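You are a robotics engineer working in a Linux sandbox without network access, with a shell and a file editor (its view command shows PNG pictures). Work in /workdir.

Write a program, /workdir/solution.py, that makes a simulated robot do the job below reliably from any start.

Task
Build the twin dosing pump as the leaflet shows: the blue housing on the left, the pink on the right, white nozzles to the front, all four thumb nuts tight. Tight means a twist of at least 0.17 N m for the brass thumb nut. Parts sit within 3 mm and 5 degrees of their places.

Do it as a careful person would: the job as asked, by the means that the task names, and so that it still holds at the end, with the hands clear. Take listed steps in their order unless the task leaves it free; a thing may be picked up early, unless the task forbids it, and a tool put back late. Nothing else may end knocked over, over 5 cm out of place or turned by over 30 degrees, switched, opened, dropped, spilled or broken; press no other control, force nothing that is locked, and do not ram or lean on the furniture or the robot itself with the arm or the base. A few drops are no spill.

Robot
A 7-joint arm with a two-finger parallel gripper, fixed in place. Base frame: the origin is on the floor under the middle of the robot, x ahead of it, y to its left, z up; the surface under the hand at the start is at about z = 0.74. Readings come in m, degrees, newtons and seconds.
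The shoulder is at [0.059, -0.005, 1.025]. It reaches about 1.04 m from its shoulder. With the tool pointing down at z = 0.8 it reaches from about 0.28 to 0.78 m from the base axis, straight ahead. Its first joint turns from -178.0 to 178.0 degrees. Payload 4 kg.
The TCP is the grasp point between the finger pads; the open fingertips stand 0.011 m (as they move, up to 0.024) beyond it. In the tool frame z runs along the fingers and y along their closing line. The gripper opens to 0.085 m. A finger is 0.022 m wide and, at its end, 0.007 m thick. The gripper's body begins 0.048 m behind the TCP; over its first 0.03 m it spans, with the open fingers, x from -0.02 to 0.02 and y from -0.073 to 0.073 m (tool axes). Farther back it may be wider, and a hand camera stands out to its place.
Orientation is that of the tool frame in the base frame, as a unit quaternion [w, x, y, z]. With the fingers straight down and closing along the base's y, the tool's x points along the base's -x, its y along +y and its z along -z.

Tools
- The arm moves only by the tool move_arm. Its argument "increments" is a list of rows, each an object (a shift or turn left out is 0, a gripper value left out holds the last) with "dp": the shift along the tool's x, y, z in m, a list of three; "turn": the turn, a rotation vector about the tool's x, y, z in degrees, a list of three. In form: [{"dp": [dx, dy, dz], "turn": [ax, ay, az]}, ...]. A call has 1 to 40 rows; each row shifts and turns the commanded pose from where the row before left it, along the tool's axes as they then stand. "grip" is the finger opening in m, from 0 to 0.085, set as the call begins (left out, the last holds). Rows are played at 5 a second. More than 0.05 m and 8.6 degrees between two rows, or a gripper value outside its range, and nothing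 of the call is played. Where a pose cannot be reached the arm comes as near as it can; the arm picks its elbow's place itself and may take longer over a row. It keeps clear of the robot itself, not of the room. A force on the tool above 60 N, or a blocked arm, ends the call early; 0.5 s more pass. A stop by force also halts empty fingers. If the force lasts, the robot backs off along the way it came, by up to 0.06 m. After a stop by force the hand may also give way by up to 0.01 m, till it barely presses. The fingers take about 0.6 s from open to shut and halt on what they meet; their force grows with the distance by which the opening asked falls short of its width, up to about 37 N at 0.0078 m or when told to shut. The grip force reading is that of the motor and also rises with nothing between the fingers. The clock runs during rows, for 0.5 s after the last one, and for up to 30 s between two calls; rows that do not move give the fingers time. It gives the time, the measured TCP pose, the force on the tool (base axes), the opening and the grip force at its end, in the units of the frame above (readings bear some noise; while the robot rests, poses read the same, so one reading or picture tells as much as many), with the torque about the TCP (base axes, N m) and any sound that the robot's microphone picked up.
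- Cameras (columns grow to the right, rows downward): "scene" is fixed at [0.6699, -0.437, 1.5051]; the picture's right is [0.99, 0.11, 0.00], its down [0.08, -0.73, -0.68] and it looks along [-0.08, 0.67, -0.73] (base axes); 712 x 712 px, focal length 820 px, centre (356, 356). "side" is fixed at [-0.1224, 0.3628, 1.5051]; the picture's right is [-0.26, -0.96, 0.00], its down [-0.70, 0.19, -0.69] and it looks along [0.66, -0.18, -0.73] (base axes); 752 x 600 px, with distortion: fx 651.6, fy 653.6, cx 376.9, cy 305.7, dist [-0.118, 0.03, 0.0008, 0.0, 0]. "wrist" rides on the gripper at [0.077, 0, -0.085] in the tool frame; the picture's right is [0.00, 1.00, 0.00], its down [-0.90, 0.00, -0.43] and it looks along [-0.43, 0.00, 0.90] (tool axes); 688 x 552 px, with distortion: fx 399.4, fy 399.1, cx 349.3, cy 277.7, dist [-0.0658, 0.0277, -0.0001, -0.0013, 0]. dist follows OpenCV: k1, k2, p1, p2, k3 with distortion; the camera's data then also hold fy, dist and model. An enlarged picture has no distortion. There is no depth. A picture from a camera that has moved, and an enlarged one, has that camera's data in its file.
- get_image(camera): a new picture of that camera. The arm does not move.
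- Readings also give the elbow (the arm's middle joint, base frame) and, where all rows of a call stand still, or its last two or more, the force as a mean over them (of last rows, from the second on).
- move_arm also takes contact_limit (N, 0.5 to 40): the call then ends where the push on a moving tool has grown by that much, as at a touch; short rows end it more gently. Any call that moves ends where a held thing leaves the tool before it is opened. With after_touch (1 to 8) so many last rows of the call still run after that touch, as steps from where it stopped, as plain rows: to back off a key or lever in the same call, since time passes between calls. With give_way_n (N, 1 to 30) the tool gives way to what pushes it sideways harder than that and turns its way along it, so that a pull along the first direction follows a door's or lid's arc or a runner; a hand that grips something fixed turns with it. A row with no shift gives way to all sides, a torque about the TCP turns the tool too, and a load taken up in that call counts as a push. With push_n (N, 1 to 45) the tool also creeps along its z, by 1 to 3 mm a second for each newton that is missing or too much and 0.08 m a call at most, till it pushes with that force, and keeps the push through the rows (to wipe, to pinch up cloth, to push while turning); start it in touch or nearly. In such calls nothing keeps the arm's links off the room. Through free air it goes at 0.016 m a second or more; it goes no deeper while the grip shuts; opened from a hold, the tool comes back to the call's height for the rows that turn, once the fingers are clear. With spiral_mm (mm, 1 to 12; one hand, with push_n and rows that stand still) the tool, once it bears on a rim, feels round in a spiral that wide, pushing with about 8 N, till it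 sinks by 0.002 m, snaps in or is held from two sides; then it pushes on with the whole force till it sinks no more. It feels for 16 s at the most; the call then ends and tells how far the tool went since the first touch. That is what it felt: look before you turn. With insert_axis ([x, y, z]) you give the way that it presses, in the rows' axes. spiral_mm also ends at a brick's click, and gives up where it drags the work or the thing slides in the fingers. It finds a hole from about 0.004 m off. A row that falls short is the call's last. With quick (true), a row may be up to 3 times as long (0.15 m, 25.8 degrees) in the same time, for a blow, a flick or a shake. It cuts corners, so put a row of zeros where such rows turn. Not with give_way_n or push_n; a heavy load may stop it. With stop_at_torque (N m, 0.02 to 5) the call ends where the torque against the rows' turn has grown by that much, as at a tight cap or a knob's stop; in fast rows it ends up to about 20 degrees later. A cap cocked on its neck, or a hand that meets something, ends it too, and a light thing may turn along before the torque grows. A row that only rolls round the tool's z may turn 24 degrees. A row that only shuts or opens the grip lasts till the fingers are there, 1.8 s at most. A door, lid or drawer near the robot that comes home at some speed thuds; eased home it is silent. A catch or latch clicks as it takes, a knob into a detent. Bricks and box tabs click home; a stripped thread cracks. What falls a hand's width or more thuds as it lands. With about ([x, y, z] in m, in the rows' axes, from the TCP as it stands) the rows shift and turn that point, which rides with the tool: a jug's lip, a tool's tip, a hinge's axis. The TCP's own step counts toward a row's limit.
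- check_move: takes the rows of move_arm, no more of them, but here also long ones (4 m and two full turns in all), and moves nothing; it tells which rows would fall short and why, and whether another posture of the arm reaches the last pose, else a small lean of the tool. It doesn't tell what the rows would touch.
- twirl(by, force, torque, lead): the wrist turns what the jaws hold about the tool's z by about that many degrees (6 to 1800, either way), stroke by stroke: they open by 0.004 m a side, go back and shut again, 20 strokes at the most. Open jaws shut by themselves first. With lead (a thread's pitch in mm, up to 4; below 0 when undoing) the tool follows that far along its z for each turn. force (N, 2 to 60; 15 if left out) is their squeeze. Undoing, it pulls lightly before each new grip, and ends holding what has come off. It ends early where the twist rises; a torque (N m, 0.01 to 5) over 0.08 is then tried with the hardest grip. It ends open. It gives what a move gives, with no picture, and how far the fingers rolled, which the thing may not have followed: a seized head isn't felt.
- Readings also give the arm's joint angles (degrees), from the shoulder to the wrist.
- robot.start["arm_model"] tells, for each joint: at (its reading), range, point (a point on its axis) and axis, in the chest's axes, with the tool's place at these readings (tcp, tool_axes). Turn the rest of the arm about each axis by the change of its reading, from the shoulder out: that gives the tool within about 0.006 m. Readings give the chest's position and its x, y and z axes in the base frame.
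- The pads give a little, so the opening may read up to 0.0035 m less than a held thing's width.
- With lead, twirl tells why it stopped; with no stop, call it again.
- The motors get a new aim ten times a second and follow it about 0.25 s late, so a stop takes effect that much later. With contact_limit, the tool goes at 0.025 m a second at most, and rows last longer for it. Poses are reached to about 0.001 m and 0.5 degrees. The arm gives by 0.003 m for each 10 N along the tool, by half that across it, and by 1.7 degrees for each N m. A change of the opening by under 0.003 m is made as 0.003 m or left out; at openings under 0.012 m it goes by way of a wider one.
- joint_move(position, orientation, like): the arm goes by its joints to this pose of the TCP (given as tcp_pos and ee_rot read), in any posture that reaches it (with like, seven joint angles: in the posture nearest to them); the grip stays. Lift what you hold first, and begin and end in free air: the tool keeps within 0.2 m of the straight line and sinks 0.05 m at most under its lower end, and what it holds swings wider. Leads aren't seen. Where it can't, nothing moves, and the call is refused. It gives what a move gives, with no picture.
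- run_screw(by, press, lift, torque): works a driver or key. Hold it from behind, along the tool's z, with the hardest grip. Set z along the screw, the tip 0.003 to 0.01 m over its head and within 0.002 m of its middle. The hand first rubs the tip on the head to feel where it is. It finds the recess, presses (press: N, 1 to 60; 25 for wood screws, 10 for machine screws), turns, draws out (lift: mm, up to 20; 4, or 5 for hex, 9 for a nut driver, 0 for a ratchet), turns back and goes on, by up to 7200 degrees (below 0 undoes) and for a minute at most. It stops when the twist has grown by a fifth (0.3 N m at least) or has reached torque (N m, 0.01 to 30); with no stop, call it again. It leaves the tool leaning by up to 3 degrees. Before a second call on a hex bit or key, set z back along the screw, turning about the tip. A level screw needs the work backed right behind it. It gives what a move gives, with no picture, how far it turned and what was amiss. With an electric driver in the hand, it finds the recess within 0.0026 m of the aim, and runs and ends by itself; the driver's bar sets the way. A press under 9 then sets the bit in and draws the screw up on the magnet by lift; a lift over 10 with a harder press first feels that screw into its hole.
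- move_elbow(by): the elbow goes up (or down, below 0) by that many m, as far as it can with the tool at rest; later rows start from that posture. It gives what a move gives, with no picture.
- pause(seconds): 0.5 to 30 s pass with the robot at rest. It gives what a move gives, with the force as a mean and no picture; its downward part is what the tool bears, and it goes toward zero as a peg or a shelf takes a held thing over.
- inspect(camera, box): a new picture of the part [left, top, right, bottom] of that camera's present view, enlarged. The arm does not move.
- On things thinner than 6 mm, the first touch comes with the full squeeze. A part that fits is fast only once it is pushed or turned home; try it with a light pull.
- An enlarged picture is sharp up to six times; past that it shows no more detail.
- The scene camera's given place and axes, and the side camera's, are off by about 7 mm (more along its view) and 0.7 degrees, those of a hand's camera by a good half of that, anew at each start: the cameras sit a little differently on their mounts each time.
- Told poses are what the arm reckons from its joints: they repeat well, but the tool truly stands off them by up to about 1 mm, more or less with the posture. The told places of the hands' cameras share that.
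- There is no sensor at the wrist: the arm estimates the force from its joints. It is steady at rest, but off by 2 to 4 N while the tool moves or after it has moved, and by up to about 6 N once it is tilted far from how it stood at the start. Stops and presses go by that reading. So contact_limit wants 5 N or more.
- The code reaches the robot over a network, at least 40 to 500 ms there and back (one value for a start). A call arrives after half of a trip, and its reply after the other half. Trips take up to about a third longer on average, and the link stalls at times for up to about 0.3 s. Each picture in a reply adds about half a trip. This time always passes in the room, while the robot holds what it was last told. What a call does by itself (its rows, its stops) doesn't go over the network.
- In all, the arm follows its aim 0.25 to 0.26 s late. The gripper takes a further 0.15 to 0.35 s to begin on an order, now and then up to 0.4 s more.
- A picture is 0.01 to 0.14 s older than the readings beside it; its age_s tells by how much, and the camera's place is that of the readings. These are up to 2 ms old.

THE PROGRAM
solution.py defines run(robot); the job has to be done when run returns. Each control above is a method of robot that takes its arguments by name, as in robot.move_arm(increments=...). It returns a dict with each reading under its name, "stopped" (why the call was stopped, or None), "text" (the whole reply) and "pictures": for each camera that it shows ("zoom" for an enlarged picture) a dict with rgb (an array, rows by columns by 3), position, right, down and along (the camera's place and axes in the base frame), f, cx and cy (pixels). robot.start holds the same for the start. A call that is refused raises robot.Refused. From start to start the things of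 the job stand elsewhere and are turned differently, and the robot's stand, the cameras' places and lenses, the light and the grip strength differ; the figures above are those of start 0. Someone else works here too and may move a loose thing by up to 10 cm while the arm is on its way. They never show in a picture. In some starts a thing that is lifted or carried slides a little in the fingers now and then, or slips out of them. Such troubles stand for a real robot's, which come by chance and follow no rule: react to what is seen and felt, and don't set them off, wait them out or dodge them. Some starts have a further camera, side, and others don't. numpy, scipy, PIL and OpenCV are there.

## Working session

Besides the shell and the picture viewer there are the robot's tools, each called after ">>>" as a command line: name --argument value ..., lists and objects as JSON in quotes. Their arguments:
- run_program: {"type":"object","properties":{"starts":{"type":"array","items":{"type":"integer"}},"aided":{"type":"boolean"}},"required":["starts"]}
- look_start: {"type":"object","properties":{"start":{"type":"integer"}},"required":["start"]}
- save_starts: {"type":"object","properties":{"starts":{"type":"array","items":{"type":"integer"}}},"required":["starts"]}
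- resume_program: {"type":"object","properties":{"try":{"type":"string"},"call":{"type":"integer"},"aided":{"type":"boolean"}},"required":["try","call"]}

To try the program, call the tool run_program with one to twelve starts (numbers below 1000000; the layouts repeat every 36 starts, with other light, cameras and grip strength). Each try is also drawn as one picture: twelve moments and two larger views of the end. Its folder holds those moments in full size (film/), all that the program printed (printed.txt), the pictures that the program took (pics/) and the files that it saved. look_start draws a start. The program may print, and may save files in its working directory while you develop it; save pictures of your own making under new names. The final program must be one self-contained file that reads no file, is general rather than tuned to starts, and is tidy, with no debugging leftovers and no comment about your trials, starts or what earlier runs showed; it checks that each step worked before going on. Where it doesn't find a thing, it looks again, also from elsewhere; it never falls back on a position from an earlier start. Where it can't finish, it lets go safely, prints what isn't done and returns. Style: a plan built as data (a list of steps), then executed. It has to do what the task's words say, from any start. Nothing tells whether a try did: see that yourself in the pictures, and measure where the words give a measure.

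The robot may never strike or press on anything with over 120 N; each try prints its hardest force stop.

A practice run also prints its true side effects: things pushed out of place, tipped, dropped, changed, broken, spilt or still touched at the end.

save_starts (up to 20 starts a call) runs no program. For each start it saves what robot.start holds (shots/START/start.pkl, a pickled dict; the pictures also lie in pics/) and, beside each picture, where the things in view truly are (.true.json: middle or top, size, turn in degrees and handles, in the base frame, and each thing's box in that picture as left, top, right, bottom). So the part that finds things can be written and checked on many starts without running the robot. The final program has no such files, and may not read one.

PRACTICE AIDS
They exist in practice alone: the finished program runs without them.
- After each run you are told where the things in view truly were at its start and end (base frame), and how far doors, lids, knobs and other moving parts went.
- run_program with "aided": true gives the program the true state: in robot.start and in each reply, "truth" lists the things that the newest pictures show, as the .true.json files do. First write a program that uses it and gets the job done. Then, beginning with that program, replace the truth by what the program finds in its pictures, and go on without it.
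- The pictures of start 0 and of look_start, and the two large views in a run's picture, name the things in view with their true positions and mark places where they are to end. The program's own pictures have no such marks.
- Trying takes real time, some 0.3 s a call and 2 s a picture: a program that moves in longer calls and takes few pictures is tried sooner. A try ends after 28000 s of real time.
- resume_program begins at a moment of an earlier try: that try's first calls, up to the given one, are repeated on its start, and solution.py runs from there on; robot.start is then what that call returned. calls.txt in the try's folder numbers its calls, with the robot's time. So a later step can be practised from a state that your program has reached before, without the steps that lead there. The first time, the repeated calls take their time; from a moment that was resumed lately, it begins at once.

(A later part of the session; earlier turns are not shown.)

```bash
cd /workdir; ls dev; wc -l dev/p*.py solution.py
```

```text
bak22
bak25
bak26
bak27
bak31
base.py
build.py
cal31.pkl
cal4.pkl
debug.py
det.pkl
drops.sh
e1.py
e2.py
e3.py
e4.py
e5.py
fing.py
fits.py
geo.py
geo2.py
lib.py
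m.py
m1.png
m2.png
m31.png
m4.png
marg.py
mont.py
nuts.py
old_p5_job.py
p1_vision.py
p2_parts.py
p3_hand.py
p4_eyes.py
p4b_strays.py
p5_bench.py
p6_job.py
rep.sh
runlib.py
seg.sh
summ.py
summ2.py
t_ana.py
t_ana2.py
t_b.py
t_cal.py
t_dark.py
t_dark2.py
t_dark3.py
t_det.py
t_drv.py
t_face.py
t_fd.py
t_fix.py
t_fix2.py
t_flip.py
t_held.py
t_lay.py
t_m.py
t_noz.py
t_nut.py
t_plan.py
t_proof.py
t_rim.py
t_s2.py
t_s3.py
t_seat.py
t_stray.py
t_tray.py
t_w.py
tri31.pkl
tri4.pkl
truth.py
vis.py
x0.pkl
x1.pkl
x_drop.py
x_fast.py
x_none.py
x_nut.py
   443 dev/p1_vision.py
   195 dev/p2_parts.py
   279 dev/p3_hand.py
   189 dev/p4_eyes.py
   101 dev/p4b_strays.py
   315 dev/p5_bench.py
   497 dev/p6_job.py
  2129 solution.py
  4148 total
```

```bash
cd /workdir/dev; cat p6_job.py
```

```text
# ---------------------------------------------------------------- the job

TRIES = 8
SNUG, TIGHT = 0.22, 0.32   # N m; the reading of the torque may be off by 0.1
LOOKOUT_Z = 1.08
LOOKOUTS = [(0.56, 24, bearing) for bearing in (-48, -24, 0, 24, 48)] + \
           [(0.44, 0, bearing) for bearing in (48, 24, 0, -24, -48)]
FAR_LOOKOUTS = [(0.5, 12, bearing) for bearing in (-72, -36, -12, 12, 36, 72)]
STATIONS = ((0, 0), (0, 25), (-70, 20), (-150, 0), (70, 20), (150, 0))


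class Job:
    def __init__(self, robot):
        self.robot = robot
        self.hand = Hand(robot)
        self.eyes = Eyes(robot, self.hand)
        self.bench = Bench()
        self.planner = Planner(self.bench, self.hand)
        self.held, self.width = None, 0.0
        self.stray = None    # where the part of this step was lost, until it stands upright again
        self.jams = 0

    def level(self):
        """The height of the TCP at which the hand and what it holds pass over everything."""
        return CLEAR_Z + max(0.025, np.linalg.norm(self.held.middle) + self.held.kind.extent if self.held else 0)

    def view(self, point=None, radius=0.0):
        """The camera's whole view, or an enlarged one of what lies within radius (mm) of the point."""
        view = self.eyes.whole() if point is None else self.eyes.close_up(point, radius)
        if self.held:
            view.blockers.append((self.held.kind.bulk, view.tool @ self.held.pose, 1.5 * MM))
        return view

    def lookout(self, centre, distance, tilt, bearing):
        """The pose high above the bench that lies at that distance and bearing from the centre's."""
        bearing = np.clip(bearing + self.hand.bearing(centre), -90, 90)
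        return self.hand.within_reach(frame(self.hand.around(bearing, distance, LOOKOUT_Z), pointing(bearing, tilt)))

    # ---- finding the drive

    def find_drive(self):
        """Looks for the drive from where the hand is, and then from lookouts to both sides."""
        bench, shape = self.bench, self.bench.assembly()
        centre = (self.hand.pose if bench.drive is None else bench.drive)[:3, 3].copy()
        spread, least = ((3, 3, 3, 0.5, 0.5, 2), 0.4) if bench.drive is None else ((5, 5, 0.1, 0.02, 0.02, 2), 0.3)
        for bearing in (None, 0, 20, 40, -20, -40, -60, -80, 60, 80):
            if bearing is not None:
                self.hand.travel(self.lookout(centre, 0.5, 14, bearing), LOOKOUT_Z)
            found = detect_drive(self.view(), shape, bench.top_rings())
            if found:
                view = self.view(place(found.pose, [0, 0, 0.075]), 100)
                found = fit(shape, found.pose, [view], spread, (3, 1.5, 0.8), bench.on_table(found.pose))
            if found and found.share > least:
                swapped = bench.drive is not None and found.pose[:3, 0] @ bench.drive[:3, 0] < 0
                bench.drive = upright(found.pose) @ frame(yaw=180 * swapped)
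                return
        raise Trouble("the drive was not found")

    def calibrate(self):
        """Looks at the drive from all round, to learn how the camera sits on its mount."""
        bench, sightings = self.bench, []
        middle = np.append(bench.drive[:2, 3], TABLE_Z + DECK * MM)
        for twist, tilt in STATIONS:
            self.hand.travel(self.eyes.station(middle, self.hand.bearing(middle) + twist, tilt, 0.23), 0.93)
            view = self.view()
            rough = locate(DRIVE, bench.drive, [view], 20, 3, 6).pose
            views = [self.view(place(rough, [x * MM, 0, 0.075]), 53) for x in (-SHAFT_X, SHAFT_X)]
            found = fit(DRIVE.shape, rough, views, (10, 10, 10, 1, 1, 3))
            if found.share < 0.3:
                raise Trouble("the drive is not where it was")
            sightings.append((view.pose, found))
        correction, drive, misfits = calibrate(sightings, self.eyes.correction)
        if max(misfits) > 4:
            raise Trouble("the looks at the drive do not agree")
        self.eyes.correction, bench.drive, bench.table = correction, drive, drive[2, 3]

    def find_front(self):
        """Looks at the long face that is turned towards the robot. The front is the one with the labels."""
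        bench = self.bench
        bearing = self.hand.bearing(bench.drive[:3, 3])
        if abs(wrap(yaw_of(bench.drive) - 90 - bearing)) < 90:
            bench.drive = bench.drive @ frame(yaw=180)
        twist = np.clip(wrap(yaw_of(bench.drive) - 90 - bearing), -150, 150)
        face = place(bench.drive, np.array([0, -BODY[1], 33]) * MM)
        self.hand.travel(self.eyes.station(face, bearing + twist, -16, 0.27), 0.93)
        view = self.view()
        self.follow_drive([view])
        if label_contrast(view, bench.drive) < 0.3:
            bench.drive = bench.drive @ frame(yaw=180)

    # ---- finding the parts

    def scan(self, near=None):
        """Notes the parts in view that are new or have been shifted, each after a closer look."""
        view = self.view()
        for kind in PARTS:
            for pose in detect(view, kind):
                thing = Thing(kind, pose)
                if self.bench.is_news(thing) and (near is None or apart(near, thing.position) < 0.15):
                    self.confirm(thing)
        return view

    def confirm(self, thing):
        kind, view = thing.kind, self.view(thing.middle, 1.1 * thing.kind.radius + 8)
        found = locate(kind, thing.pose, [view], 3, 4, 3)
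        side = facing(view, found.pose) if kind.period == 360 else 1.0
        whole = found.count > 0.85 * len(view.bare().outline(kind.shape, found.pose)[0])
        low = kind.radius < 20 or found.pose[2, 3] < self.bench.floor(thing.position)[2] + 7.5 * MM
        sure = found.share > 0.55 and whole and abs(side) > 0.25
        if sure and low and has_colour(kind, found.pose, view) and not is_inverted(kind, found, view):
            self.bench.enter(Thing(kind, frame(found.pose[:3, 3], yaw=yaw_of(found.pose) + 180 * (side < 0))))

    def survey(self):
        bench, views = self.bench, []
        for lookout in LOOKOUTS:
            self.hand.travel(self.lookout(bench.drive[:3, 3], *lookout), LOOKOUT_Z, WIDE_OPEN)
            views.append(self.scan())
        bench.trays = detect_trays(views, bench.drive[:3, 3])
        bench.spots = [spot for tray in bench.trays for spot in place(tray, lattice(*[range(-70, 71, 35)] * 2, [0]))]
        if len(bench.trays) == 2:
            bench.leaflet = detect_leaflet(views, bench.trays, self.hand.shoulder)

    def lookouts_from(self, point):
        """All the lookouts, those that are nearest to the point first."""
        poses = [self.lookout(self.bench.drive[:3, 3], *lookout) for lookout in LOOKOUTS + FAR_LOOKOUTS]
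        return sorted(poses, key=lambda pose: apart(place(pose, [0, 0, 0.3]), point))

    def find(self, step):
        """A loose part for the step. If none is known, looks for one from the lookouts."""
        bench, start = self.bench, self.hand.pose[:3, 3]
        lookouts = self.lookouts_from(start)
        while not any(thing.kind is step.kind for thing in bench.loose):
            if not lookouts:
                self.stray = start
                raise Trouble(f"no {step.kind.name} was found standing")
            self.hand.travel(lookouts.pop(0), LOOKOUT_Z, WIDE_OPEN)
            self.scan()
        return min((thing for thing in bench.loose if thing.kind is step.kind),
                   key=lambda thing: apart(thing.position, bench.seat(step)[:3, 3]))

    # ---- a part that was lost

    def stray_view(self, thing):
        return self.view(thing.middle, 1.1 * thing.kind.extent / MM + 14).behind(*self.bench.blockers(thing))

    def examine(self, thing, spot, first):
        """Adds views from two sides to the first, to measure how the thing lies. Tells whether it is there."""
        kind, views = thing.kind, [first]
        for twist in (-75, 75):
            station = self.eyes.station(spot, self.hand.bearing(spot) + twist, -10, 0.27)
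            self.hand.travel(station, self.level())
            views.append(self.stray_view(thing))
        for found in triangulate(kind, spot, views):
            thing.pose = found.pose
            whole = sum(len(view.bare().outline(kind.allround, found.pose)[0]) for view in views)
            note("examine", kind.name, f"{found.share:.2f}/{found.count}/{whole}", thing.position * 1e3, round(lean_of(thing.pose)), self.bench.bears(thing))
            if found.share > 0.48 and found.count > 0.4 * whole and self.bench.bears(thing):
                if kind.period == 360 and sum(facing(view, found.pose) for view in views) < 0:
                    thing.pose = found.pose @ frame(yaw=180)
                return not self.bench.is_known(thing, first)
        return False

    def leads(self, kind, view, near):
        """The likeliest places in the view for a part that lies anyhow, each with a fit to an enlarged view."""
        bench, leads = self.bench, []
        guesses = [guess for guess in detect_strays(view, kind, bench.tiles(view))
                   if bench.covers(guess.spot) and not bench.is_known(Thing(kind, guess.pose), view)]
        for guess in sorted(guesses, key=lambda guess: apart(guess.spot, near) - 2 * guess.score)[:8]:
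            close = self.stray_view(Thing(kind, guess.pose))
            for found in stray_fits(close, kind, guess.spot)[:3]:
                thing, whole = Thing(kind, found.pose), len(close.bare().outline(kind.allround, found.pose)[0])
                note("  lead", round(guess.score, 2), guess.spot * 1e3, f"{found.share:.2f}/{found.count}/{whole}", round(lean_of(found.pose)))
                if found.share > 0.5 and found.count > 0.5 * whole and not bench.is_known(thing, view):
                    leads.append((merit(found), thing, guess.spot, close))
                    break
        return [lead[1:] for lead in sorted(leads, key=lambda lead: -lead[0])[:3]]

    def search(self, kind):
        """Looks for a lost part: round the place where it was lost, and then from the lookouts."""
        bench, near = self.bench, self.bench.floor(self.stray)
        known = list(bench.loose)
        for station in [self.eyes.station(near, self.hand.bearing(near), 8, 0.32)] + self.lookouts_from(near):
            self.hand.travel(station, self.level(), WIDE_OPEN)
            view = self.view() if kind is NUT else self.scan()
            for thing in bench.loose:
                if thing.kind is kind and thing not in known:
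                    return thing
            for thing, spot, close in self.leads(kind, view, near):
                if self.examine(thing, spot, close):
                    return thing
        raise DeadEnd(f"no {kind.name} was found")

    def retrieve(self, step):
        """Finds the lost part and turns it upright, by halves if need be, unless it has landed well."""
        hand, bench = self.hand, self.bench
        for _ in range(TRIES):
            if self.held:
                self.set_down()
            hand.unwind()
            thing = self.search(step.kind)
            if step.kind is ROLLER and thing.pose[:3, 2] @ thing.position < 0:
                # Either end may be its top; the one that points up or away from the robot is the easier.
                thing.pose = flipped(ROLLER, thing.pose)
            self.stray = None
            if thing in bench.loose:
                return
            if bench.is_seated(thing.pose, step):
                bench.built[step] = inverse(bench.drive) @ upright(thing.pose)
                return
            if bench.is_standing(thing):
                return bench.loose.append(Thing(step.kind, upright(thing.pose)))
            self.stray = thing.middle
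            hold = self.planner.stray_hold(thing)
            self.planner.snags.append(hold.tool)
            hand.travel(raised(hold.tool, max(HEADROOM, 2 * step.kind.extent)), self.level(), hold.width + 10)
            self.take(thing, hold.tool, hold.width)
        raise DeadEnd(f"the {step.kind.name} could not be stood upright")

    # ---- picking up

    def look_at(self, thing, slack, swing):
        """Measures where the thing stands. If it does not stand there, it is forgotten."""
        view = self.view(thing.middle, 1.1 * thing.kind.radius + slack + 4)
        view.blockers += self.bench.blockers(thing)
        pose = frame(self.bench.floor(thing.position), thing.pose[:3, :3])
        found = locate(thing.kind, pose, [view], slack, swing, 0.3)
        if found.share < 0.35:
            self.bench.loose.remove(thing)
            raise Trouble(f"the {thing.kind.name} is not where it was")
        if is_inverted(thing.kind, found, view):
            self.bench.loose.remove(thing)
            self.stray = thing.middle
            raise Trouble(f"the {thing.kind.name} is upside down")
        thing.pose = upright(found.pose)

    def pick(self, thing, step):
        hand, planner, level = self.hand, self.planner, self.level()
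        hold = planner.hold(thing, step)
        planner.snags.append(hold.tool)
        hand.travel(hand.within_reach(raised(hold.tool, level - hold.tool[2, 3])), level, hold.width + 30)
        self.scan(thing.position)
        self.look_at(thing, 6, 5)
        planner.snags.pop()
        hold = planner.hold(thing, step)
        planner.snags.append(hold.tool)
        grasp = inverse(hold.tool) @ thing.pose
        hover = (thing.kind.height - thing.kind.tip + 14) * MM
        hand.travel(raised(hold.tool, HEADROOM), level, hold.width + 8)
        hand.approach(raised(hold.tool, hover))
        self.look_at(thing, 2, 2)
        tool = thing.pose @ inverse(grasp)
        hand.approach(raised(tool, hover - 8 * MM))
        self.take(thing, tool, hold.width)
        self.check_hold()

    def take(self, thing, tool, width):
        """Feels down to that pose of the tool, closes the fingers on the thing, and lifts it."""
        hand = self.hand
        opening = hand.opening
        hand.approach(tool, 8)
        if not -4.5 < hand.set_grip(0) - width < 1.5:
            hand.set_grip(opening)
            raise Trouble(f"the fingers did not close on the {thing.kind.name}")
        self.planner.snags.pop()
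        if thing in self.bench.loose:
            self.bench.loose.remove(thing)
            self.bench.spots.append(thing.position)
        self.held, self.width, self.jams = Thing(thing.kind, inverse(hand.pose) @ thing.pose), width, 0
        hand.go(raised(hand.aim, 0.03), step=0.01)

    def check_hold(self):
        """Measures how the part sits in the fingers; it may have slid."""
        kind = self.held.kind
        view = self.eyes.close_up(place(self.hand.pose, self.held.middle), 1.1 * kind.radius + 9)
        found = locate_held(kind, view, self.held.pose)
        if found.share < 0.35:
            self.jams += 1
            raise Trouble(f"the {kind.name} is not in the fingers as it should be")
        self.held.pose = inverse(view.tool) @ found.pose

    def holds_on(self):
        return self.held is not None and abs(self.hand.opening - self.width + 1.5) < 4

    # ---- putting on

    def follow_drive(self, views):
        """Measures where the drive is. The parts on it have some play, so they count only as proof."""
        bench, expected = self.bench, self.bench.on_table(self.bench.drive)
        past_parts = [view.behind((bench.parts(), expected, 0.5 * MM)) for view in views]
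        found = fit(DRIVE.shape, expected, past_parts, (1, 1, 0.4, 0.02, 0.02, 0.5), (3, 1.5, 0.8, 0.4))
        bench.drive = upright(found.pose)
        proofs = (self.follow_part(step, views[-1], (0.7, 0.7, 0.5, 0.1, 0.1, 2)) for step in bench.topmost())
        if found.share < (0.5 if bench.built else 0.3) and not any(proofs):
            self.find_drive()
            raise Trouble("the drive is not where it was")

    def follow_part(self, step, view, spread):
        """Measures where the step's part is on the drive; what it carries goes along. Tells whether it was seen."""
        bench = self.bench
        steps, shape = bench.group(step)
        view = view.behind((bench.assembly(steps), bench.drive, 0.3 * MM))
        found = fit(shape, bench.drive @ bench.built[step], [view], spread)
        if found.share < 0.4:
            return False
        change = inverse(bench.drive) @ upright(found.pose) @ inverse(bench.built[step])
        for other in steps:
            bench.built[other] = change @ bench.built[other]
        return True

    def sight_seat(self, step):
        """Measures afresh where the step's part has to go."""
        whole = self.view()
        side = np.sign((step.base or step).spot[0])
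        spot = (step.spot[:2] if step.kind is NUT else (side * SHAFT_X, 0))
        view = self.view(place(self.bench.drive, np.array([*spot, 85]) * MM), 50)
        self.follow_drive([view, whole])
        if step.base and not self.follow_part(step.base, view, (0.7, 0.7, 0.1, 0.05, 0.05, 5)):
            raise Trouble(f"the {step.base.name} cannot be made out")

    def height_over(self, seat):
        return (place(self.hand.pose, self.held.position)[2] - seat[2, 3]) / MM

    def let_go(self, room=4.0):
        hand, self.held = self.hand, None
        hand.set_grip(self.width + room)
        hand.go(raised(hand.aim, 0.03), step=0.01)
        hand.go(raised(hand.aim, 0.01), max(60, self.width + 20))

    def set_down(self):
        """Puts the held part on a free spot, as upright as the hand can."""
        hand, held = self.hand, self.held
        tool = self.planner.setting_down(held, self.width)
        self.planner.snags.append(tool)
        hand.travel(raised(tool, 12 * MM), self.level())
        self.planner.snags.pop()
        hand.feel(raised(tool, -12 * MM), 6)
        thing = Thing(held.kind, hand.pose @ held.pose)
        note("release", round(lean_of(thing.pose)), round(self.hand.twist(tool)), offset(hand.pose, tool)[2].round(1), hand.joints)
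        if self.stray is None and self.holds_on():
            self.bench.loose.append(Thing(held.kind, upright(thing.pose)))
        else:
            self.stray = thing.middle
        self.let_go(10)

    def mount(self, step):
        hand, bench = self.hand, self.bench
        landing = self.planner.mounting(step, self.held, self.width, bench.obstacles(bench.seat(step)[:3, 3]))
        if landing.cost > regrip_cost(step.kind) or self.jams >= 2:
            return self.set_down()
        rest = THREAD - NUT_SEAT if step.kind is NUT else landing.drop

        def tool_at(height):
            return bench.seat(step) @ frame(height * MM * UP, yaw=landing.yaw) @ inverse(self.held.pose)

        def is_on():
            return self.height_over(bench.seat(step)) < rest + min(3, (step.entry - rest) / 2)

        above = tool_at((CLEAR_Z - bench.seat(step)[2, 3]) / MM)
        back = turn([0, 0, heading_of(above)])[:, 0] * (30 + 0.7 * step.kind.radius) * MM
        self.planner.snags.append(above)
        hand.travel(hand.within_reach(frame(above[:3, 3] - back, above[:3, :3])), self.level())
        self.check_hold()
        self.sight_seat(step)
        hand.travel(tool_at(step.entry + 6), above[2, 3])
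        self.check_hold()
        hand.go(tool_at(step.entry + 3))
        hand.feel(tool_at(landing.drop or rest - 1.5), 13)
        note("landed", step.name, landing, round(self.height_over(bench.seat(step)) - rest, 2), hand.reply["force"])
        if self.holds_on() and not is_on():
            hand.work_in()
            note("WORKED IN", round(self.height_over(bench.seat(step)) - rest, 2), hand.reply["stopped"])
        if not (self.holds_on() and is_on()):
            self.jams += 1
            raise Trouble(f"the {step.name} did not go on")
        bench.built[step] = inverse(bench.drive) @ raised(bench.seat(step), (rest - landing.drop) * MM)
        if step.kind is NUT:
            self.twirl(step, 150, SNUG)
        else:
            self.let_go()

    def check_seat(self, step):
        """Looks whether the part of that step is in its seat, and returns how high (mm) it is above it."""
        bench = self.bench
        part = Thing(step.kind, bench.drive @ bench.built[step])
        view = self.view(part.middle, 1.2 * step.kind.radius + 7)
        if step.kind is NUT:
            bench.built[step] = inverse(bench.drive) @ locate(NUT, part.pose, [view], 1.5, 10, 0.5).pose
        seen = self.follow_part(step, view, (0.5, 0.5, 2, 0.1, 0.1, 6))
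        pose = bench.drive @ bench.built[step]
        note("seat", step.name, offset(pose, bench.seat(step)))
        if not (seen and bench.is_seated(pose, step)):
            del bench.built[step]
            self.stray = part.middle
            raise Trouble(f"the {step.name} is not in its seat")
        return offset(pose, bench.seat(step))[2]

    def twirl(self, step, angle, torque):
        """Turns the nut that is between the fingers. Tells whether the torque was reached."""
        reply = self.hand.resume(self.robot.twirl(by=angle, force=15, torque=torque, lead=PITCH))
        note("twirl", reply.get("fingers rolled"), reply.get("strokes"), reply["stopped"], reply["joint angles"], reply["force"])
        self.held = None
        self.hand.set_grip(self.width + 10)
        lower = raised(self.bench.built[step], -reply.get("fingers rolled", 0) / 360 * PITCH * MM)
        self.bench.built[step] = raised(lower, max(0.0, NUT_SEAT * MM - lower[2, 3]))
        return "torque" in (reply["stopped"] or "")

    def screw(self, step):
        """Runs the nut down its stud until it is snug, and then tightens it."""
        hand, bench, snug, slipped = self.hand, self.bench, False, False

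        def tool_at(height):
            grasp = place(bench.drive @ bench.built[step], (NUT.tip + fingertip(self.width) + height) * MM * UP)
            return frame(grasp, pointing(hand.bearing(grasp) + TWIRL_TWIST))

        if np.linalg.norm(offset(hand.pose, tool_at(0))[:3]) > 8:
            hand.travel(tool_at(20), self.level(), self.width + 10)
        for _ in range(8):
            down = self.check_seat(step) < (THREAD - NUT_SEAT) / 2
            hand.travel(tool_at(0), 0)
            if not (snug and down):
                snug = self.twirl(step, 900, SNUG)
            elif self.twirl(step, 90, TIGHT) or slipped:
                return self.let_go()
            else:
                snug, slipped = False, True
        raise Trouble(f"the {step.name} did not get tight")

    # ---- the steps

    def recover(self):
        """Brings the hand back to a safe height, with the part if it still has it."""
        hand = self.hand
        hand.follow([hand.aim])
        if self.held and not self.holds_on():
            self.held, self.stray = None, place(hand.pose, self.held.middle)
        hand.rise(self.level())
        hand.unwind()

    def insist(self, action, *arguments):
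        """Repeats the action until it goes through."""
        for attempt in range(1, TRIES + 1):
            try:
                return action(*arguments)
            except (Trouble, self.robot.Refused, ValueError) as trouble:
                note("RETRY", type(trouble).__name__, trouble)
                self.recover()
                if attempt == TRIES or isinstance(trouble, DeadEnd):
                    raise

    def get_bearings(self):
        self.bench.drive = None
        self.hand.unwind()
        self.find_drive()
        self.calibrate()
        self.find_front()

    def do(self, step):
        for _ in range(6):
            if self.stray is not None:
                self.retrieve(step)
            if step in self.bench.built:
                break
            if self.held is None:
                self.hand.unwind()
                self.pick(self.find(step), step)
            self.mount(step)
        else:
            raise DeadEnd(f"there is no way to hold the {step.kind.name} for its seat")
        if step.kind is NUT:
            self.screw(step)
        self.check_seat(step)
        self.planner.snags.clear()

    def withdraw(self):
        """Sets down what is still in the hand, and lifts the hand clear."""
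        self.recover()
        if self.held:
            self.insist(self.set_down)
        self.hand.rise(1.0)


def run(robot):
    job, left = Job(robot), list(PLAN)
    try:
        job.insist(job.get_bearings)
        job.insist(job.survey)
        while left:
            job.insist(job.do, left[0])
            left.pop(0)
    except Exception as trouble:
        print(f"Stopped: {trouble}. Not done:", ", ".join(step.name for step in left))
    try:
        job.withdraw()
    except Exception as trouble:
        print(f"The hand is not clear: {trouble}.")
```

```bash
cd /workdir/dev; cat p1_vision.py
```

```text
"""Builds the twin dosing pump of the leaflet, guided by the wrist camera.

Lengths are in metres and angles in degrees, except where a name or a comment says mm.
A pose is a 4 by 4 matrix. The frame of a part has its origin in the middle of its foot.
"""
from collections import namedtuple
from copy import copy
from dataclasses import dataclass, replace
from functools import cache
from itertools import product
from typing import Callable

import cv2
import numpy as np
from scipy.spatial.transform import Rotation

MM = 1e-3
UP = np.array([0.0, 0.0, 1.0])


class Trouble(Exception):
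    """Something did not work, and the step has to be tried afresh."""


class DeadEnd(Trouble):
    """Trying again would not help."""


# ---------------------------------------------------------------- geometry


def turn(vector):
    """Rotation matrix of a rotation vector in degrees."""
    return Rotation.from_rotvec(np.asarray(vector, float), degrees=True).as_matrix()


def turn_of(matrix):
    return Rotation.from_matrix(matrix).as_rotvec(degrees=True)


def frame(position=(0, 0, 0), rotation=None, yaw=0.0):
    pose = np.eye(4)
    pose[:3, :3] = turn([0, 0, yaw]) if rotation is None else rotation
    pose[:3, 3] = position
    return pose


def inverse(pose):
    return frame(-pose[:3, :3].T @ pose[:3, 3], pose[:3, :3].T)


def place(pose, points):
    return np.asarray(points, float) @ pose[:3, :3].T + pose[:3, 3]


def nudged(pose, step):
    """The pose shifted by step[:3] (mm) and turned about its origin by step[3:] (degrees)."""
    return frame(pose[:3, 3] + np.asarray(step[:3]) * MM, turn(step[3:]) @ pose[:3, :3])


def yaw_of(pose):
    return float(np.degrees(np.arctan2(pose[1, 0], pose[0, 0])))


def lean_of(pose):
    return float(np.degrees(np.arccos(np.clip(pose[2, 2], -1, 1))))


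def upright(pose):
    return frame(pose[:3, 3], yaw=yaw_of(pose))


def wrap(angle, period=360.0):
    return (angle + period / 2) % period - period / 2


def apart(a, b):
    """The level distance between points."""
    return np.linalg.norm(a[..., :2] - b[..., :2], axis=-1)


def spaced(first, last, step):
    return np.linspace(first, last, int(np.ceil(abs(last - first) / step)) + 1)


class Shape:
    """Edges to look for and solids that hide them. Built in mm, z up from the foot."""

    def __init__(self):
        self.edges, self.cylinders, self.boxes = [], [], []
        self._skin = None

    def edge(self, points, tangents, outward, sign):
        """sign is 1 where the inside is the brighter side, -1 where it is the darker, else 0."""
        ones = np.ones((len(points), 1))
        self.edges.append(np.hstack([points * MM, tangents * ones, outward * ones, sign * ones]))

    def circle(self, x, y, z, r, count, sign=0):
        a = (np.arange(count) + 0.5) * 2 * np.pi / count
        out = np.stack([np.cos(a), np.sin(a), 0 * a], 1)
        self.edge([x, y, z] + r * out, np.cross([0, 0, 1], out), out, sign)

    def polygon(self, corners, z, count, sign=0, margin=0.12):
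        """A level polygon with its corners given counter-clockwise."""
        corners = np.array([[x, y, z] for x, y in corners], float)
        sides = np.repeat(np.roll(corners, -1, 0) - corners, count, 0)
        along = sides / np.linalg.norm(sides, axis=1, keepdims=True)
        share = np.tile(np.linspace(margin, 1 - margin, count), len(corners))[:, None]
        self.edge(np.repeat(corners, count, 0) + share * sides, along, np.cross(along, UP), sign)

    def rectangle(self, x, y, z, half_x, half_y, count, sign=0, yaw=0.0, margin=0.12):
        corners = np.array([[1, 1], [-1, 1], [-1, -1], [1, -1]]) * [half_x, half_y]
        self.polygon(corners @ turn([0, 0, yaw])[:2, :2].T + [x, y], z, count, sign, margin)

    def cylinder(self, x, y, low, high, r, count=0):
        """An upright solid; with count, its two outlines are edges as well."""
        self.cylinders.append((x * MM, y * MM, low * MM, high * MM, r * MM, count))

    def box(self, centre, half, yaw=0.0):
        self.boxes.append((frame(np.array(centre) * MM, yaw=yaw), np.array(half) * MM))

    def add(self, other, pose):
        """Takes in another shape that stands upright at the pose."""
        rows = np.vstack(other.edges)
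        turned = (rows[:, 3:9].reshape(-1, 3) @ pose[:3, :3].T).reshape(-1, 6)
        self.edges.append(np.hstack([place(pose, rows[:, :3]), turned, rows[:, 9:]]))
        for x, y, low, high, r, count in other.cylinders:
            x, y, z = place(pose, [x, y, 0])
            self.cylinders.append((x, y, z + low, z + high, r, count))
        self.boxes += [(pose @ box, half) for box, half in other.boxes]

    def core(self):
        """Only what looks the same however the shape is turned about its axis."""
        shape = Shape()
        radii = [np.linalg.norm(rows[:, :2], axis=1) for rows in self.edges]
        shape.edges = [rows for rows, r in zip(self.edges, radii) if r.min() > 0.93 * r.max()]
        shape.cylinders = [each for each in self.cylinders if each[:2] == (0, 0)]
        return shape

    def samples(self, eye):
        """Rows of point, tangent, outward direction and sign, as seen from eye."""
        rows = list(self.edges)
        for x, y, low, high, r, count in self.cylinders:
            dx, dy = eye[0] - x, eye[1] - y
            spread = np.arccos(min(1.0, r / max(np.hypot(dx, dy), 1e-9)))
            for a in np.arctan2(dy, dx) + np.array([spread, -spread]):
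                c, s = np.cos(a), np.sin(a)
                row = np.tile([x + r * c, y + r * s, 0, 0, 0, 1, c, s, 0, 0], (count, 1))
                row[:, 2] = low + (high - low) * np.linspace(0.15, 0.9, count)
                rows.append(row)
        return np.vstack(rows)

    def skin(self):
        """Points that cover the solids' sides and tops."""
        if self._skin is None:
            points = []
            for x, y, low, high, r, _ in self.cylinders:
                rings = [(r, z) for z in spaced(low, high, 3 * MM)] + [(q, high) for q in spaced(0, r, 5 * MM)]
                for q, z in rings:
                    a = spaced(0, 2 * np.pi, min(0.6, 2.5 * MM / max(q, 1e-4)))
                    points.append(np.stack([x + q * np.cos(a), y + q * np.sin(a), z + 0 * a], 1))
            for pose, half in self.boxes:
                step = np.clip(np.sort(half)[1] / 6, 2.5 * MM, 10 * MM)
                grid = np.stack(np.meshgrid(*(spaced(-h, h, step) for h in half)), -1).reshape(-1, 3)
                points.append(place(pose, grid[(np.abs(grid) >= half - 1e-9).any(1)]))
            self._skin = np.vstack(points)
        return self._skin

    def lowest(self, pose):
        return float((self.skin() @ pose[2, :3]).min() + pose[2, 3])

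    def hides(self, points, eye, grow):
        """Which points lie behind the solids, these being grown by grow (m)."""
        hidden = np.zeros(len(points), bool)
        ray = eye - points
        ray = np.where(np.abs(ray) < 1e-9, 1e-9, ray)
        a = (ray[:, :2] ** 2).sum(1)
        for x, y, low, high, r, _ in self.cylinders:
            d = points[:, :2] - [x, y]
            b = (d * ray[:, :2]).sum(1)
            root = b * b - a * ((d * d).sum(1) - (r + grow) ** 2)
            half = np.sqrt(np.maximum(root, 0))
            z0, z1 = (low - grow - points[:, 2]) / ray[:, 2], (high + grow - points[:, 2]) / ray[:, 2]
            enter = np.maximum(np.maximum((-b - half) / a, np.minimum(z0, z1)), 0)
            leave = np.minimum(np.minimum((-b + half) / a, np.maximum(z0, z1)), 1)
            hidden |= (root > 0) & (enter < leave)
        for pose, half in self.boxes:
            p, d = (points - pose[:3, 3]) @ pose[:3, :3], ray @ pose[:3, :3]
            d = np.where(np.abs(d) < 1e-9, 1e-9, d)
            t0, t1 = (-half - grow - p) / d, (half + grow - p) / d
            hidden |= np.maximum(np.minimum(t0, t1).max(1), 0) < np.minimum(np.maximum(t0, t1).min(1), 1)
        return hidden


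# ---------------------------------------------------------------- pictures

class View:
    """A picture with its camera. told is the camera's pose as read, pose the corrected one."""

    def __init__(self, picture, correction=np.eye(4)):
        self.rgb = np.asarray(picture["rgb"], np.uint8)
        axes = np.stack([picture["right"], picture["down"], picture["along"]], 1)
        self.told = frame(picture["position"], Rotation.from_matrix(axes).as_matrix())
        self.pose = self.told @ correction
        self.focal = np.array([picture["f"], picture.get("fy", picture["f"])])
        self.centre = np.array([picture["cx"], picture["cy"]]) - 0.5
        self.dist = picture.get("dist")
        self.size = np.array(self.rgb.shape[1::-1])
        self.tool = self.layout = None
        self.blockers = []
        self._slopes = {}

    def behind(self, *blockers):
        """The same view, with more things in the way."""
        view = copy(self)
        view.blockers = self.blockers + list(blockers)
        return view

    def bare(self):
        view = copy(self)
        view.blockers = []
        return view

    def blurred(self, sigma):
        view = copy(self)
        view.rgb = cv2.GaussianBlur(self.rgb, (0, 0), sigma)
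        return view

    def project(self, points):
        local = (np.asarray(points, float) - self.pose[:3, 3]) @ self.pose[:3, :3]
        flat = local[..., :2] / np.maximum(local[..., 2:], 1e-3)
        if self.dist is not None:
            k1, k2, p1, p2, k3 = self.dist
            x, y = flat[..., 0], flat[..., 1]
            r2 = np.minimum(x * x + y * y, 2.0)
            k = 1 + r2 * (k1 + r2 * (k2 + r2 * k3))
            flat = np.stack([x * k + 2 * p1 * x * y + p2 * (r2 + 2 * x * x),
                             y * k + p1 * (r2 + 2 * y * y) + 2 * p2 * x * y], -1)
        return flat * self.focal + self.centre

    def flat(self, corner, size, z, step):
        """The picture laid out on the level z, x along its columns, with a mask of what it covers."""
        x, y = (corner[i] + step * np.arange(size[i]) for i in (0, 1))
        grid = np.stack([*np.meshgrid(x, y), np.full((len(y), len(x)), z)], -1)
        pixels = self.project(grid)
        image = cv2.remap(self.rgb, pixels.astype(np.float32), None, cv2.INTER_CUBIC)
        return image, self.inside(pixels)

    def colours(self, points):
        """The colours at the points, as logarithms."""
        pixels = self.project(points).astype(np.float32)
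        return np.log(cv2.remap(self.rgb, pixels[None], None, cv2.INTER_LINEAR)[0] + 8.0)

    def colour(self, points):
        return np.log(np.exp(self.colours(points)).mean(0))

    def inside(self, pixels, margin=2):
        return ((pixels >= margin) & (pixels < self.size - 1 - margin)).all(-1)

    def blocked(self, points):
        """Which points lie behind the blockers; each is a shape, its pose, and a margin (m)."""
        hidden = np.zeros(len(points), bool)
        for shape, pose, margin in self.blockers:
            back = inverse(pose)
            hidden |= shape.hides(place(back, points), place(back, self.pose[:3, 3]), margin)
        return hidden

    def shows(self, points):
        return self.inside(self.project(points), 10).all() and not self.blocked(points).any()

    def scale(self, point):
        """Pixels to a millimetre at that point."""
        return self.focal[0] * MM / max((point - self.pose[:3, 3]) @ self.pose[:3, 2], 0.01)

    def slopes(self, blur):
        """Colour gradients along columns and rows, as the height of a step edge."""
        blur = round(blur * 2) / 2
        if blur not in self._slopes:
            smooth = cv2.GaussianBlur(np.sqrt(self.rgb.astype(np.float32) + 8) * 16, (0, 0), blur)
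            gain = 2.5 * np.hypot(blur, 1.0) / 8
            self._slopes[blur] = [cv2.Sobel(smooth, cv2.CV_32F, i, 1 - i, scale=gain) for i in (1, 0)]
        return self._slopes[blur]

    def outline(self, shape, pose):
        """The shape's visible edge samples: their index, points, pixels, normals and signs."""
        eye = place(inverse(pose), self.pose[:3, 3])
        rows = shape.samples(eye)
        points = place(pose, rows[:, :3])
        pixels = self.project(points)
        keep = self.inside(pixels, 4) & ~shape.hides(rows[:, :3], eye, -0.15 * MM) & ~self.blocked(points)
        tangent = self.project(place(pose, rows[:, :3] + 1e-4 * rows[:, 3:6])) - pixels
        outward = self.project(place(pose, rows[:, :3] + 1e-4 * rows[:, 6:9])) - pixels
        length = np.linalg.norm(tangent, axis=1)
        keep &= length > 0.01 * self.scale(pose[:3, 3])
        normal = tangent[:, ::-1] * [1, -1] / np.maximum(length, 1e-9)[:, None]
        normal *= np.where((normal * outward).sum(1) < 0, -1, 1)[:, None]
        return np.flatnonzero(keep), rows[keep, :3], pixels[keep], normal[keep], rows[keep, 9]

    def strength(self, pixels, normal, sign, blur):
        """How much of an edge with that normal and sign lies at pixels (samples by places by 2)."""
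        at = np.ascontiguousarray(pixels, np.float32)
        gx, gy = (cv2.remap(g, at, None, cv2.INTER_LINEAR) for g in self.slopes(blur))
        nx, ny = (normal[:, i, None, None].astype(np.float32) for i in (0, 1))
        across, along = gx * nx + gy * ny, gy * nx - gx * ny
        size = np.sqrt(np.einsum("ijk,ijk->ij", across, across) / 3)
        stray = np.sqrt(np.einsum("ijk,ijk->ij", along, along) / 3)
        wrong = across.sum(2) * sign[:, None] > 0
        return np.where(wrong, 0, size) * (stray < 0.6 * size + 1)

    def match(self, shape, pose, reach):
        """The picture's edges within reach (mm) of the shape's: index, points, normals, pixels, weights."""
        index, points, pixels, normal, sign = self.outline(shape, pose)
        if not len(index):
            return index, points, normal, pixels, sign
        span = max(2.5, reach * self.scale(pose[:3, 3]))
        blur = float(np.clip(span / 6, 1, 3))
        offsets = np.arange(-np.ceil(span) - 1, np.ceil(span) + 2)
        s = self.strength(pixels[:, None] + offsets[None, :, None] * normal[:, None], normal, sign, blur)
        before, here, after = s[:, :-2], s[:, 1:-1], s[:, 2:]
        peak = (here > before) & (here >= after) & (here > 5) & (before > 0) & (after > 0)
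        worth = peak * here / (here + 25) * np.exp(-(offsets[1:-1] / span) ** 2)
        best, each = worth.argmax(1), np.arange(len(s))
        a, b, c = before[each, best], here[each, best], after[each, best]
        shift = offsets[1:-1][best] + 0.5 * (a - c) / np.minimum(a - 2 * b + c, -1e-6) * peak[each, best]
        return index, points, normal, pixels + shift[:, None] * normal, peak[each, best] * b / (b + 12)


Fit = namedtuple("Fit", "pose share count doubt")


def merit(found):
    """Ranks fits of one shape: the edges that they explain count for them, those that they lack against them."""
    return found.count * (found.share - 0.35)


def misfit(view, pose, points, normal, found):
    """Distances (mm) of model points from the edges found, and their change with a nudge of the pose."""
    world = place(pose, points)
    pixels, scale = view.project(world), view.scale(pose[:3, 3])
    slope = np.stack([((view.project(world + 0.1 * MM * axis) - pixels) * normal).sum(1)
                      for axis in np.eye(3)], 1) / (0.1 * scale)
    lever = np.cross((world - pose[:3, 3]) / MM, slope) * np.pi / 180
    return ((pixels - found) * normal).sum(1) / scale, np.hstack([slope, lever])


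def offset(pose, origin):
    """The nudge that takes origin to pose."""
    return np.concatenate([(pose[:3, 3] - origin[:3, 3]) / MM, turn_of(pose[:3, :3] @ origin[:3, :3].T)])


def fit(shape, pose, views, spread, reaches=(1.5, 0.8, 0.4), expected=None, axes=np.eye(3)):
    """Moves the shape onto the pictures' edges.

    spread tells how far (mm, degrees, along the given axes) it may be from expected. share is the
    part of its visible outline that then lies on an edge, doubt the covariance of the pose found.
    """
    expected = pose if expected is None else expected
    basis = np.kron(np.eye(2), axes)
    prior = basis @ np.diag(np.asarray(spread, float) ** -2) @ basis.T
    for reach in reaches:
        matches = [view.match(shape, pose, reach)[1:] for view in views]
        for _ in range(4):
            matrix, pull, good, count = prior.copy(), prior @ offset(pose, expected), 0, 0
            for view, (points, normal, found, weight) in zip(views, matches):
                pixel = 1 / view.scale(pose[:3, 3])
                error, slopes = misfit(view, pose, points, normal, found)
                trust = weight / (1 + (error / max(reach / 4, 0.6 * pixel)) ** 2) / max(0.12, 0.6 * pixel) ** 2
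                matrix += slopes.T @ (slopes * trust[:, None])
                pull += slopes.T @ (error * trust)
                good += ((weight > 0) & (np.abs(error) < max(0.25, 0.9 * pixel))).sum()
                count += len(points)
            pose = nudged(pose, -np.linalg.solve(matrix, pull))
    return Fit(pose, good / max(count, 12), count, np.linalg.inv(matrix))


def seek(shape, poses, views, shifts, grain):
    """Of all the poses, each moved by all the shifts (m, grain mm apart), the one that fits best."""
    best, best_score = poses[0], -np.inf
    for pose in poses:
        total = np.zeros(len(shifts))
        for view in views:
            _, points, _, normal, sign = view.outline(shape, pose)
            if len(points):
                blur = float(np.clip(0.6 * grain * view.scale(pose[:3, 3]), 1, 5))
                pixels = view.project(place(pose, points)[:, None] + shifts)
                s = view.strength(pixels, normal, sign, blur)
                total += (s / (s + 20) - 0.15).sum(0)
        if total.max() > best_score:
            best, best_score = frame(pose[:3, 3] + shifts[total.argmax()], pose[:3, :3]), total.max()
    return best


def lattice(*ranges):
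    """All combinations of the values (mm) along x, y and z, as shifts in m."""
    return np.array(list(product(*ranges)), float) * MM


def spun(pose, angles):
    return [pose @ frame(yaw=angle) for angle in angles]


class Layout:
    """The edges of some views, laid out on the level z. Their directions are kept as doubled angles."""

    def __init__(self, views, middle, half, z, step):
        self.corner, self.z, self.step = np.asarray(middle[:2]) - half, z, step
        count = int(2 * half / step)
        total, cover = np.zeros((count, count), np.complex64), np.zeros((count, count), np.float32)
        for view in views:
            image, seen = view.flat(self.corner, (count, count), z, step)
            smooth = cv2.GaussianBlur(np.sqrt(image.astype(np.float32) + 8) * 16, (0, 0), 0.8)
            slope = cv2.Sobel(smooth, cv2.CV_32F, 1, 0) + 1j * cv2.Sobel(smooth, cv2.CV_32F, 0, 1)
            field = (slope * slope).mean(2)
            total += field / (np.abs(field) + 600) * seen
            cover += seen
        self.field = total / np.maximum(cover, 1)

    def response(self, points, normals, weights=1.0):
        """How well an outline (complex points about its middle, and their normals) fits at each place."""
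        weights = weights * np.ones(len(points))
        half = int(np.abs(points).max() / self.step) + 2
        kernel = np.zeros((2 * half + 1, 2 * half + 1), np.complex64)
        x, y = (np.round(part / self.step).astype(int) + half for part in (points.real, points.imag))
        np.add.at(kernel, (y, x), normals ** 2 * weights / weights.sum())
        return sum(cv2.filter2D(part(self.field), -1, part(kernel), borderType=cv2.BORDER_CONSTANT)
                   for part in (np.real, np.imag))

    def best_turns(self, edges, yaws):
        """For each place, how well the level edges of a shape fit there at best, and at which of the yaws."""
        points, normals = edges[:, 0] + 1j * edges[:, 1], edges[:, 6] + 1j * edges[:, 7]
        best, turns = np.zeros(self.field.shape), np.zeros(self.field.shape)
        for yaw, spin in zip(yaws, np.exp(1j * np.radians(yaws))):
            response = self.response(points * spin, normals * spin)
            turns[response > best] = yaw
            best = np.maximum(best, response)
        return best, turns

    def peaks(self, response, gap, least, count):
        """The best places in a response that lie at least gap apart: their x and y, and their index in it."""
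        size = 2 * int(gap / self.step) + 1
        rows, columns = np.nonzero((response == cv2.dilate(response, np.ones((size, size)))) & (response > least))
        best = np.argsort(-response[rows, columns])[:count]
        return [(self.corner + self.step * np.array([columns[i], rows[i]]), (rows[i], columns[i])) for i in best]
```

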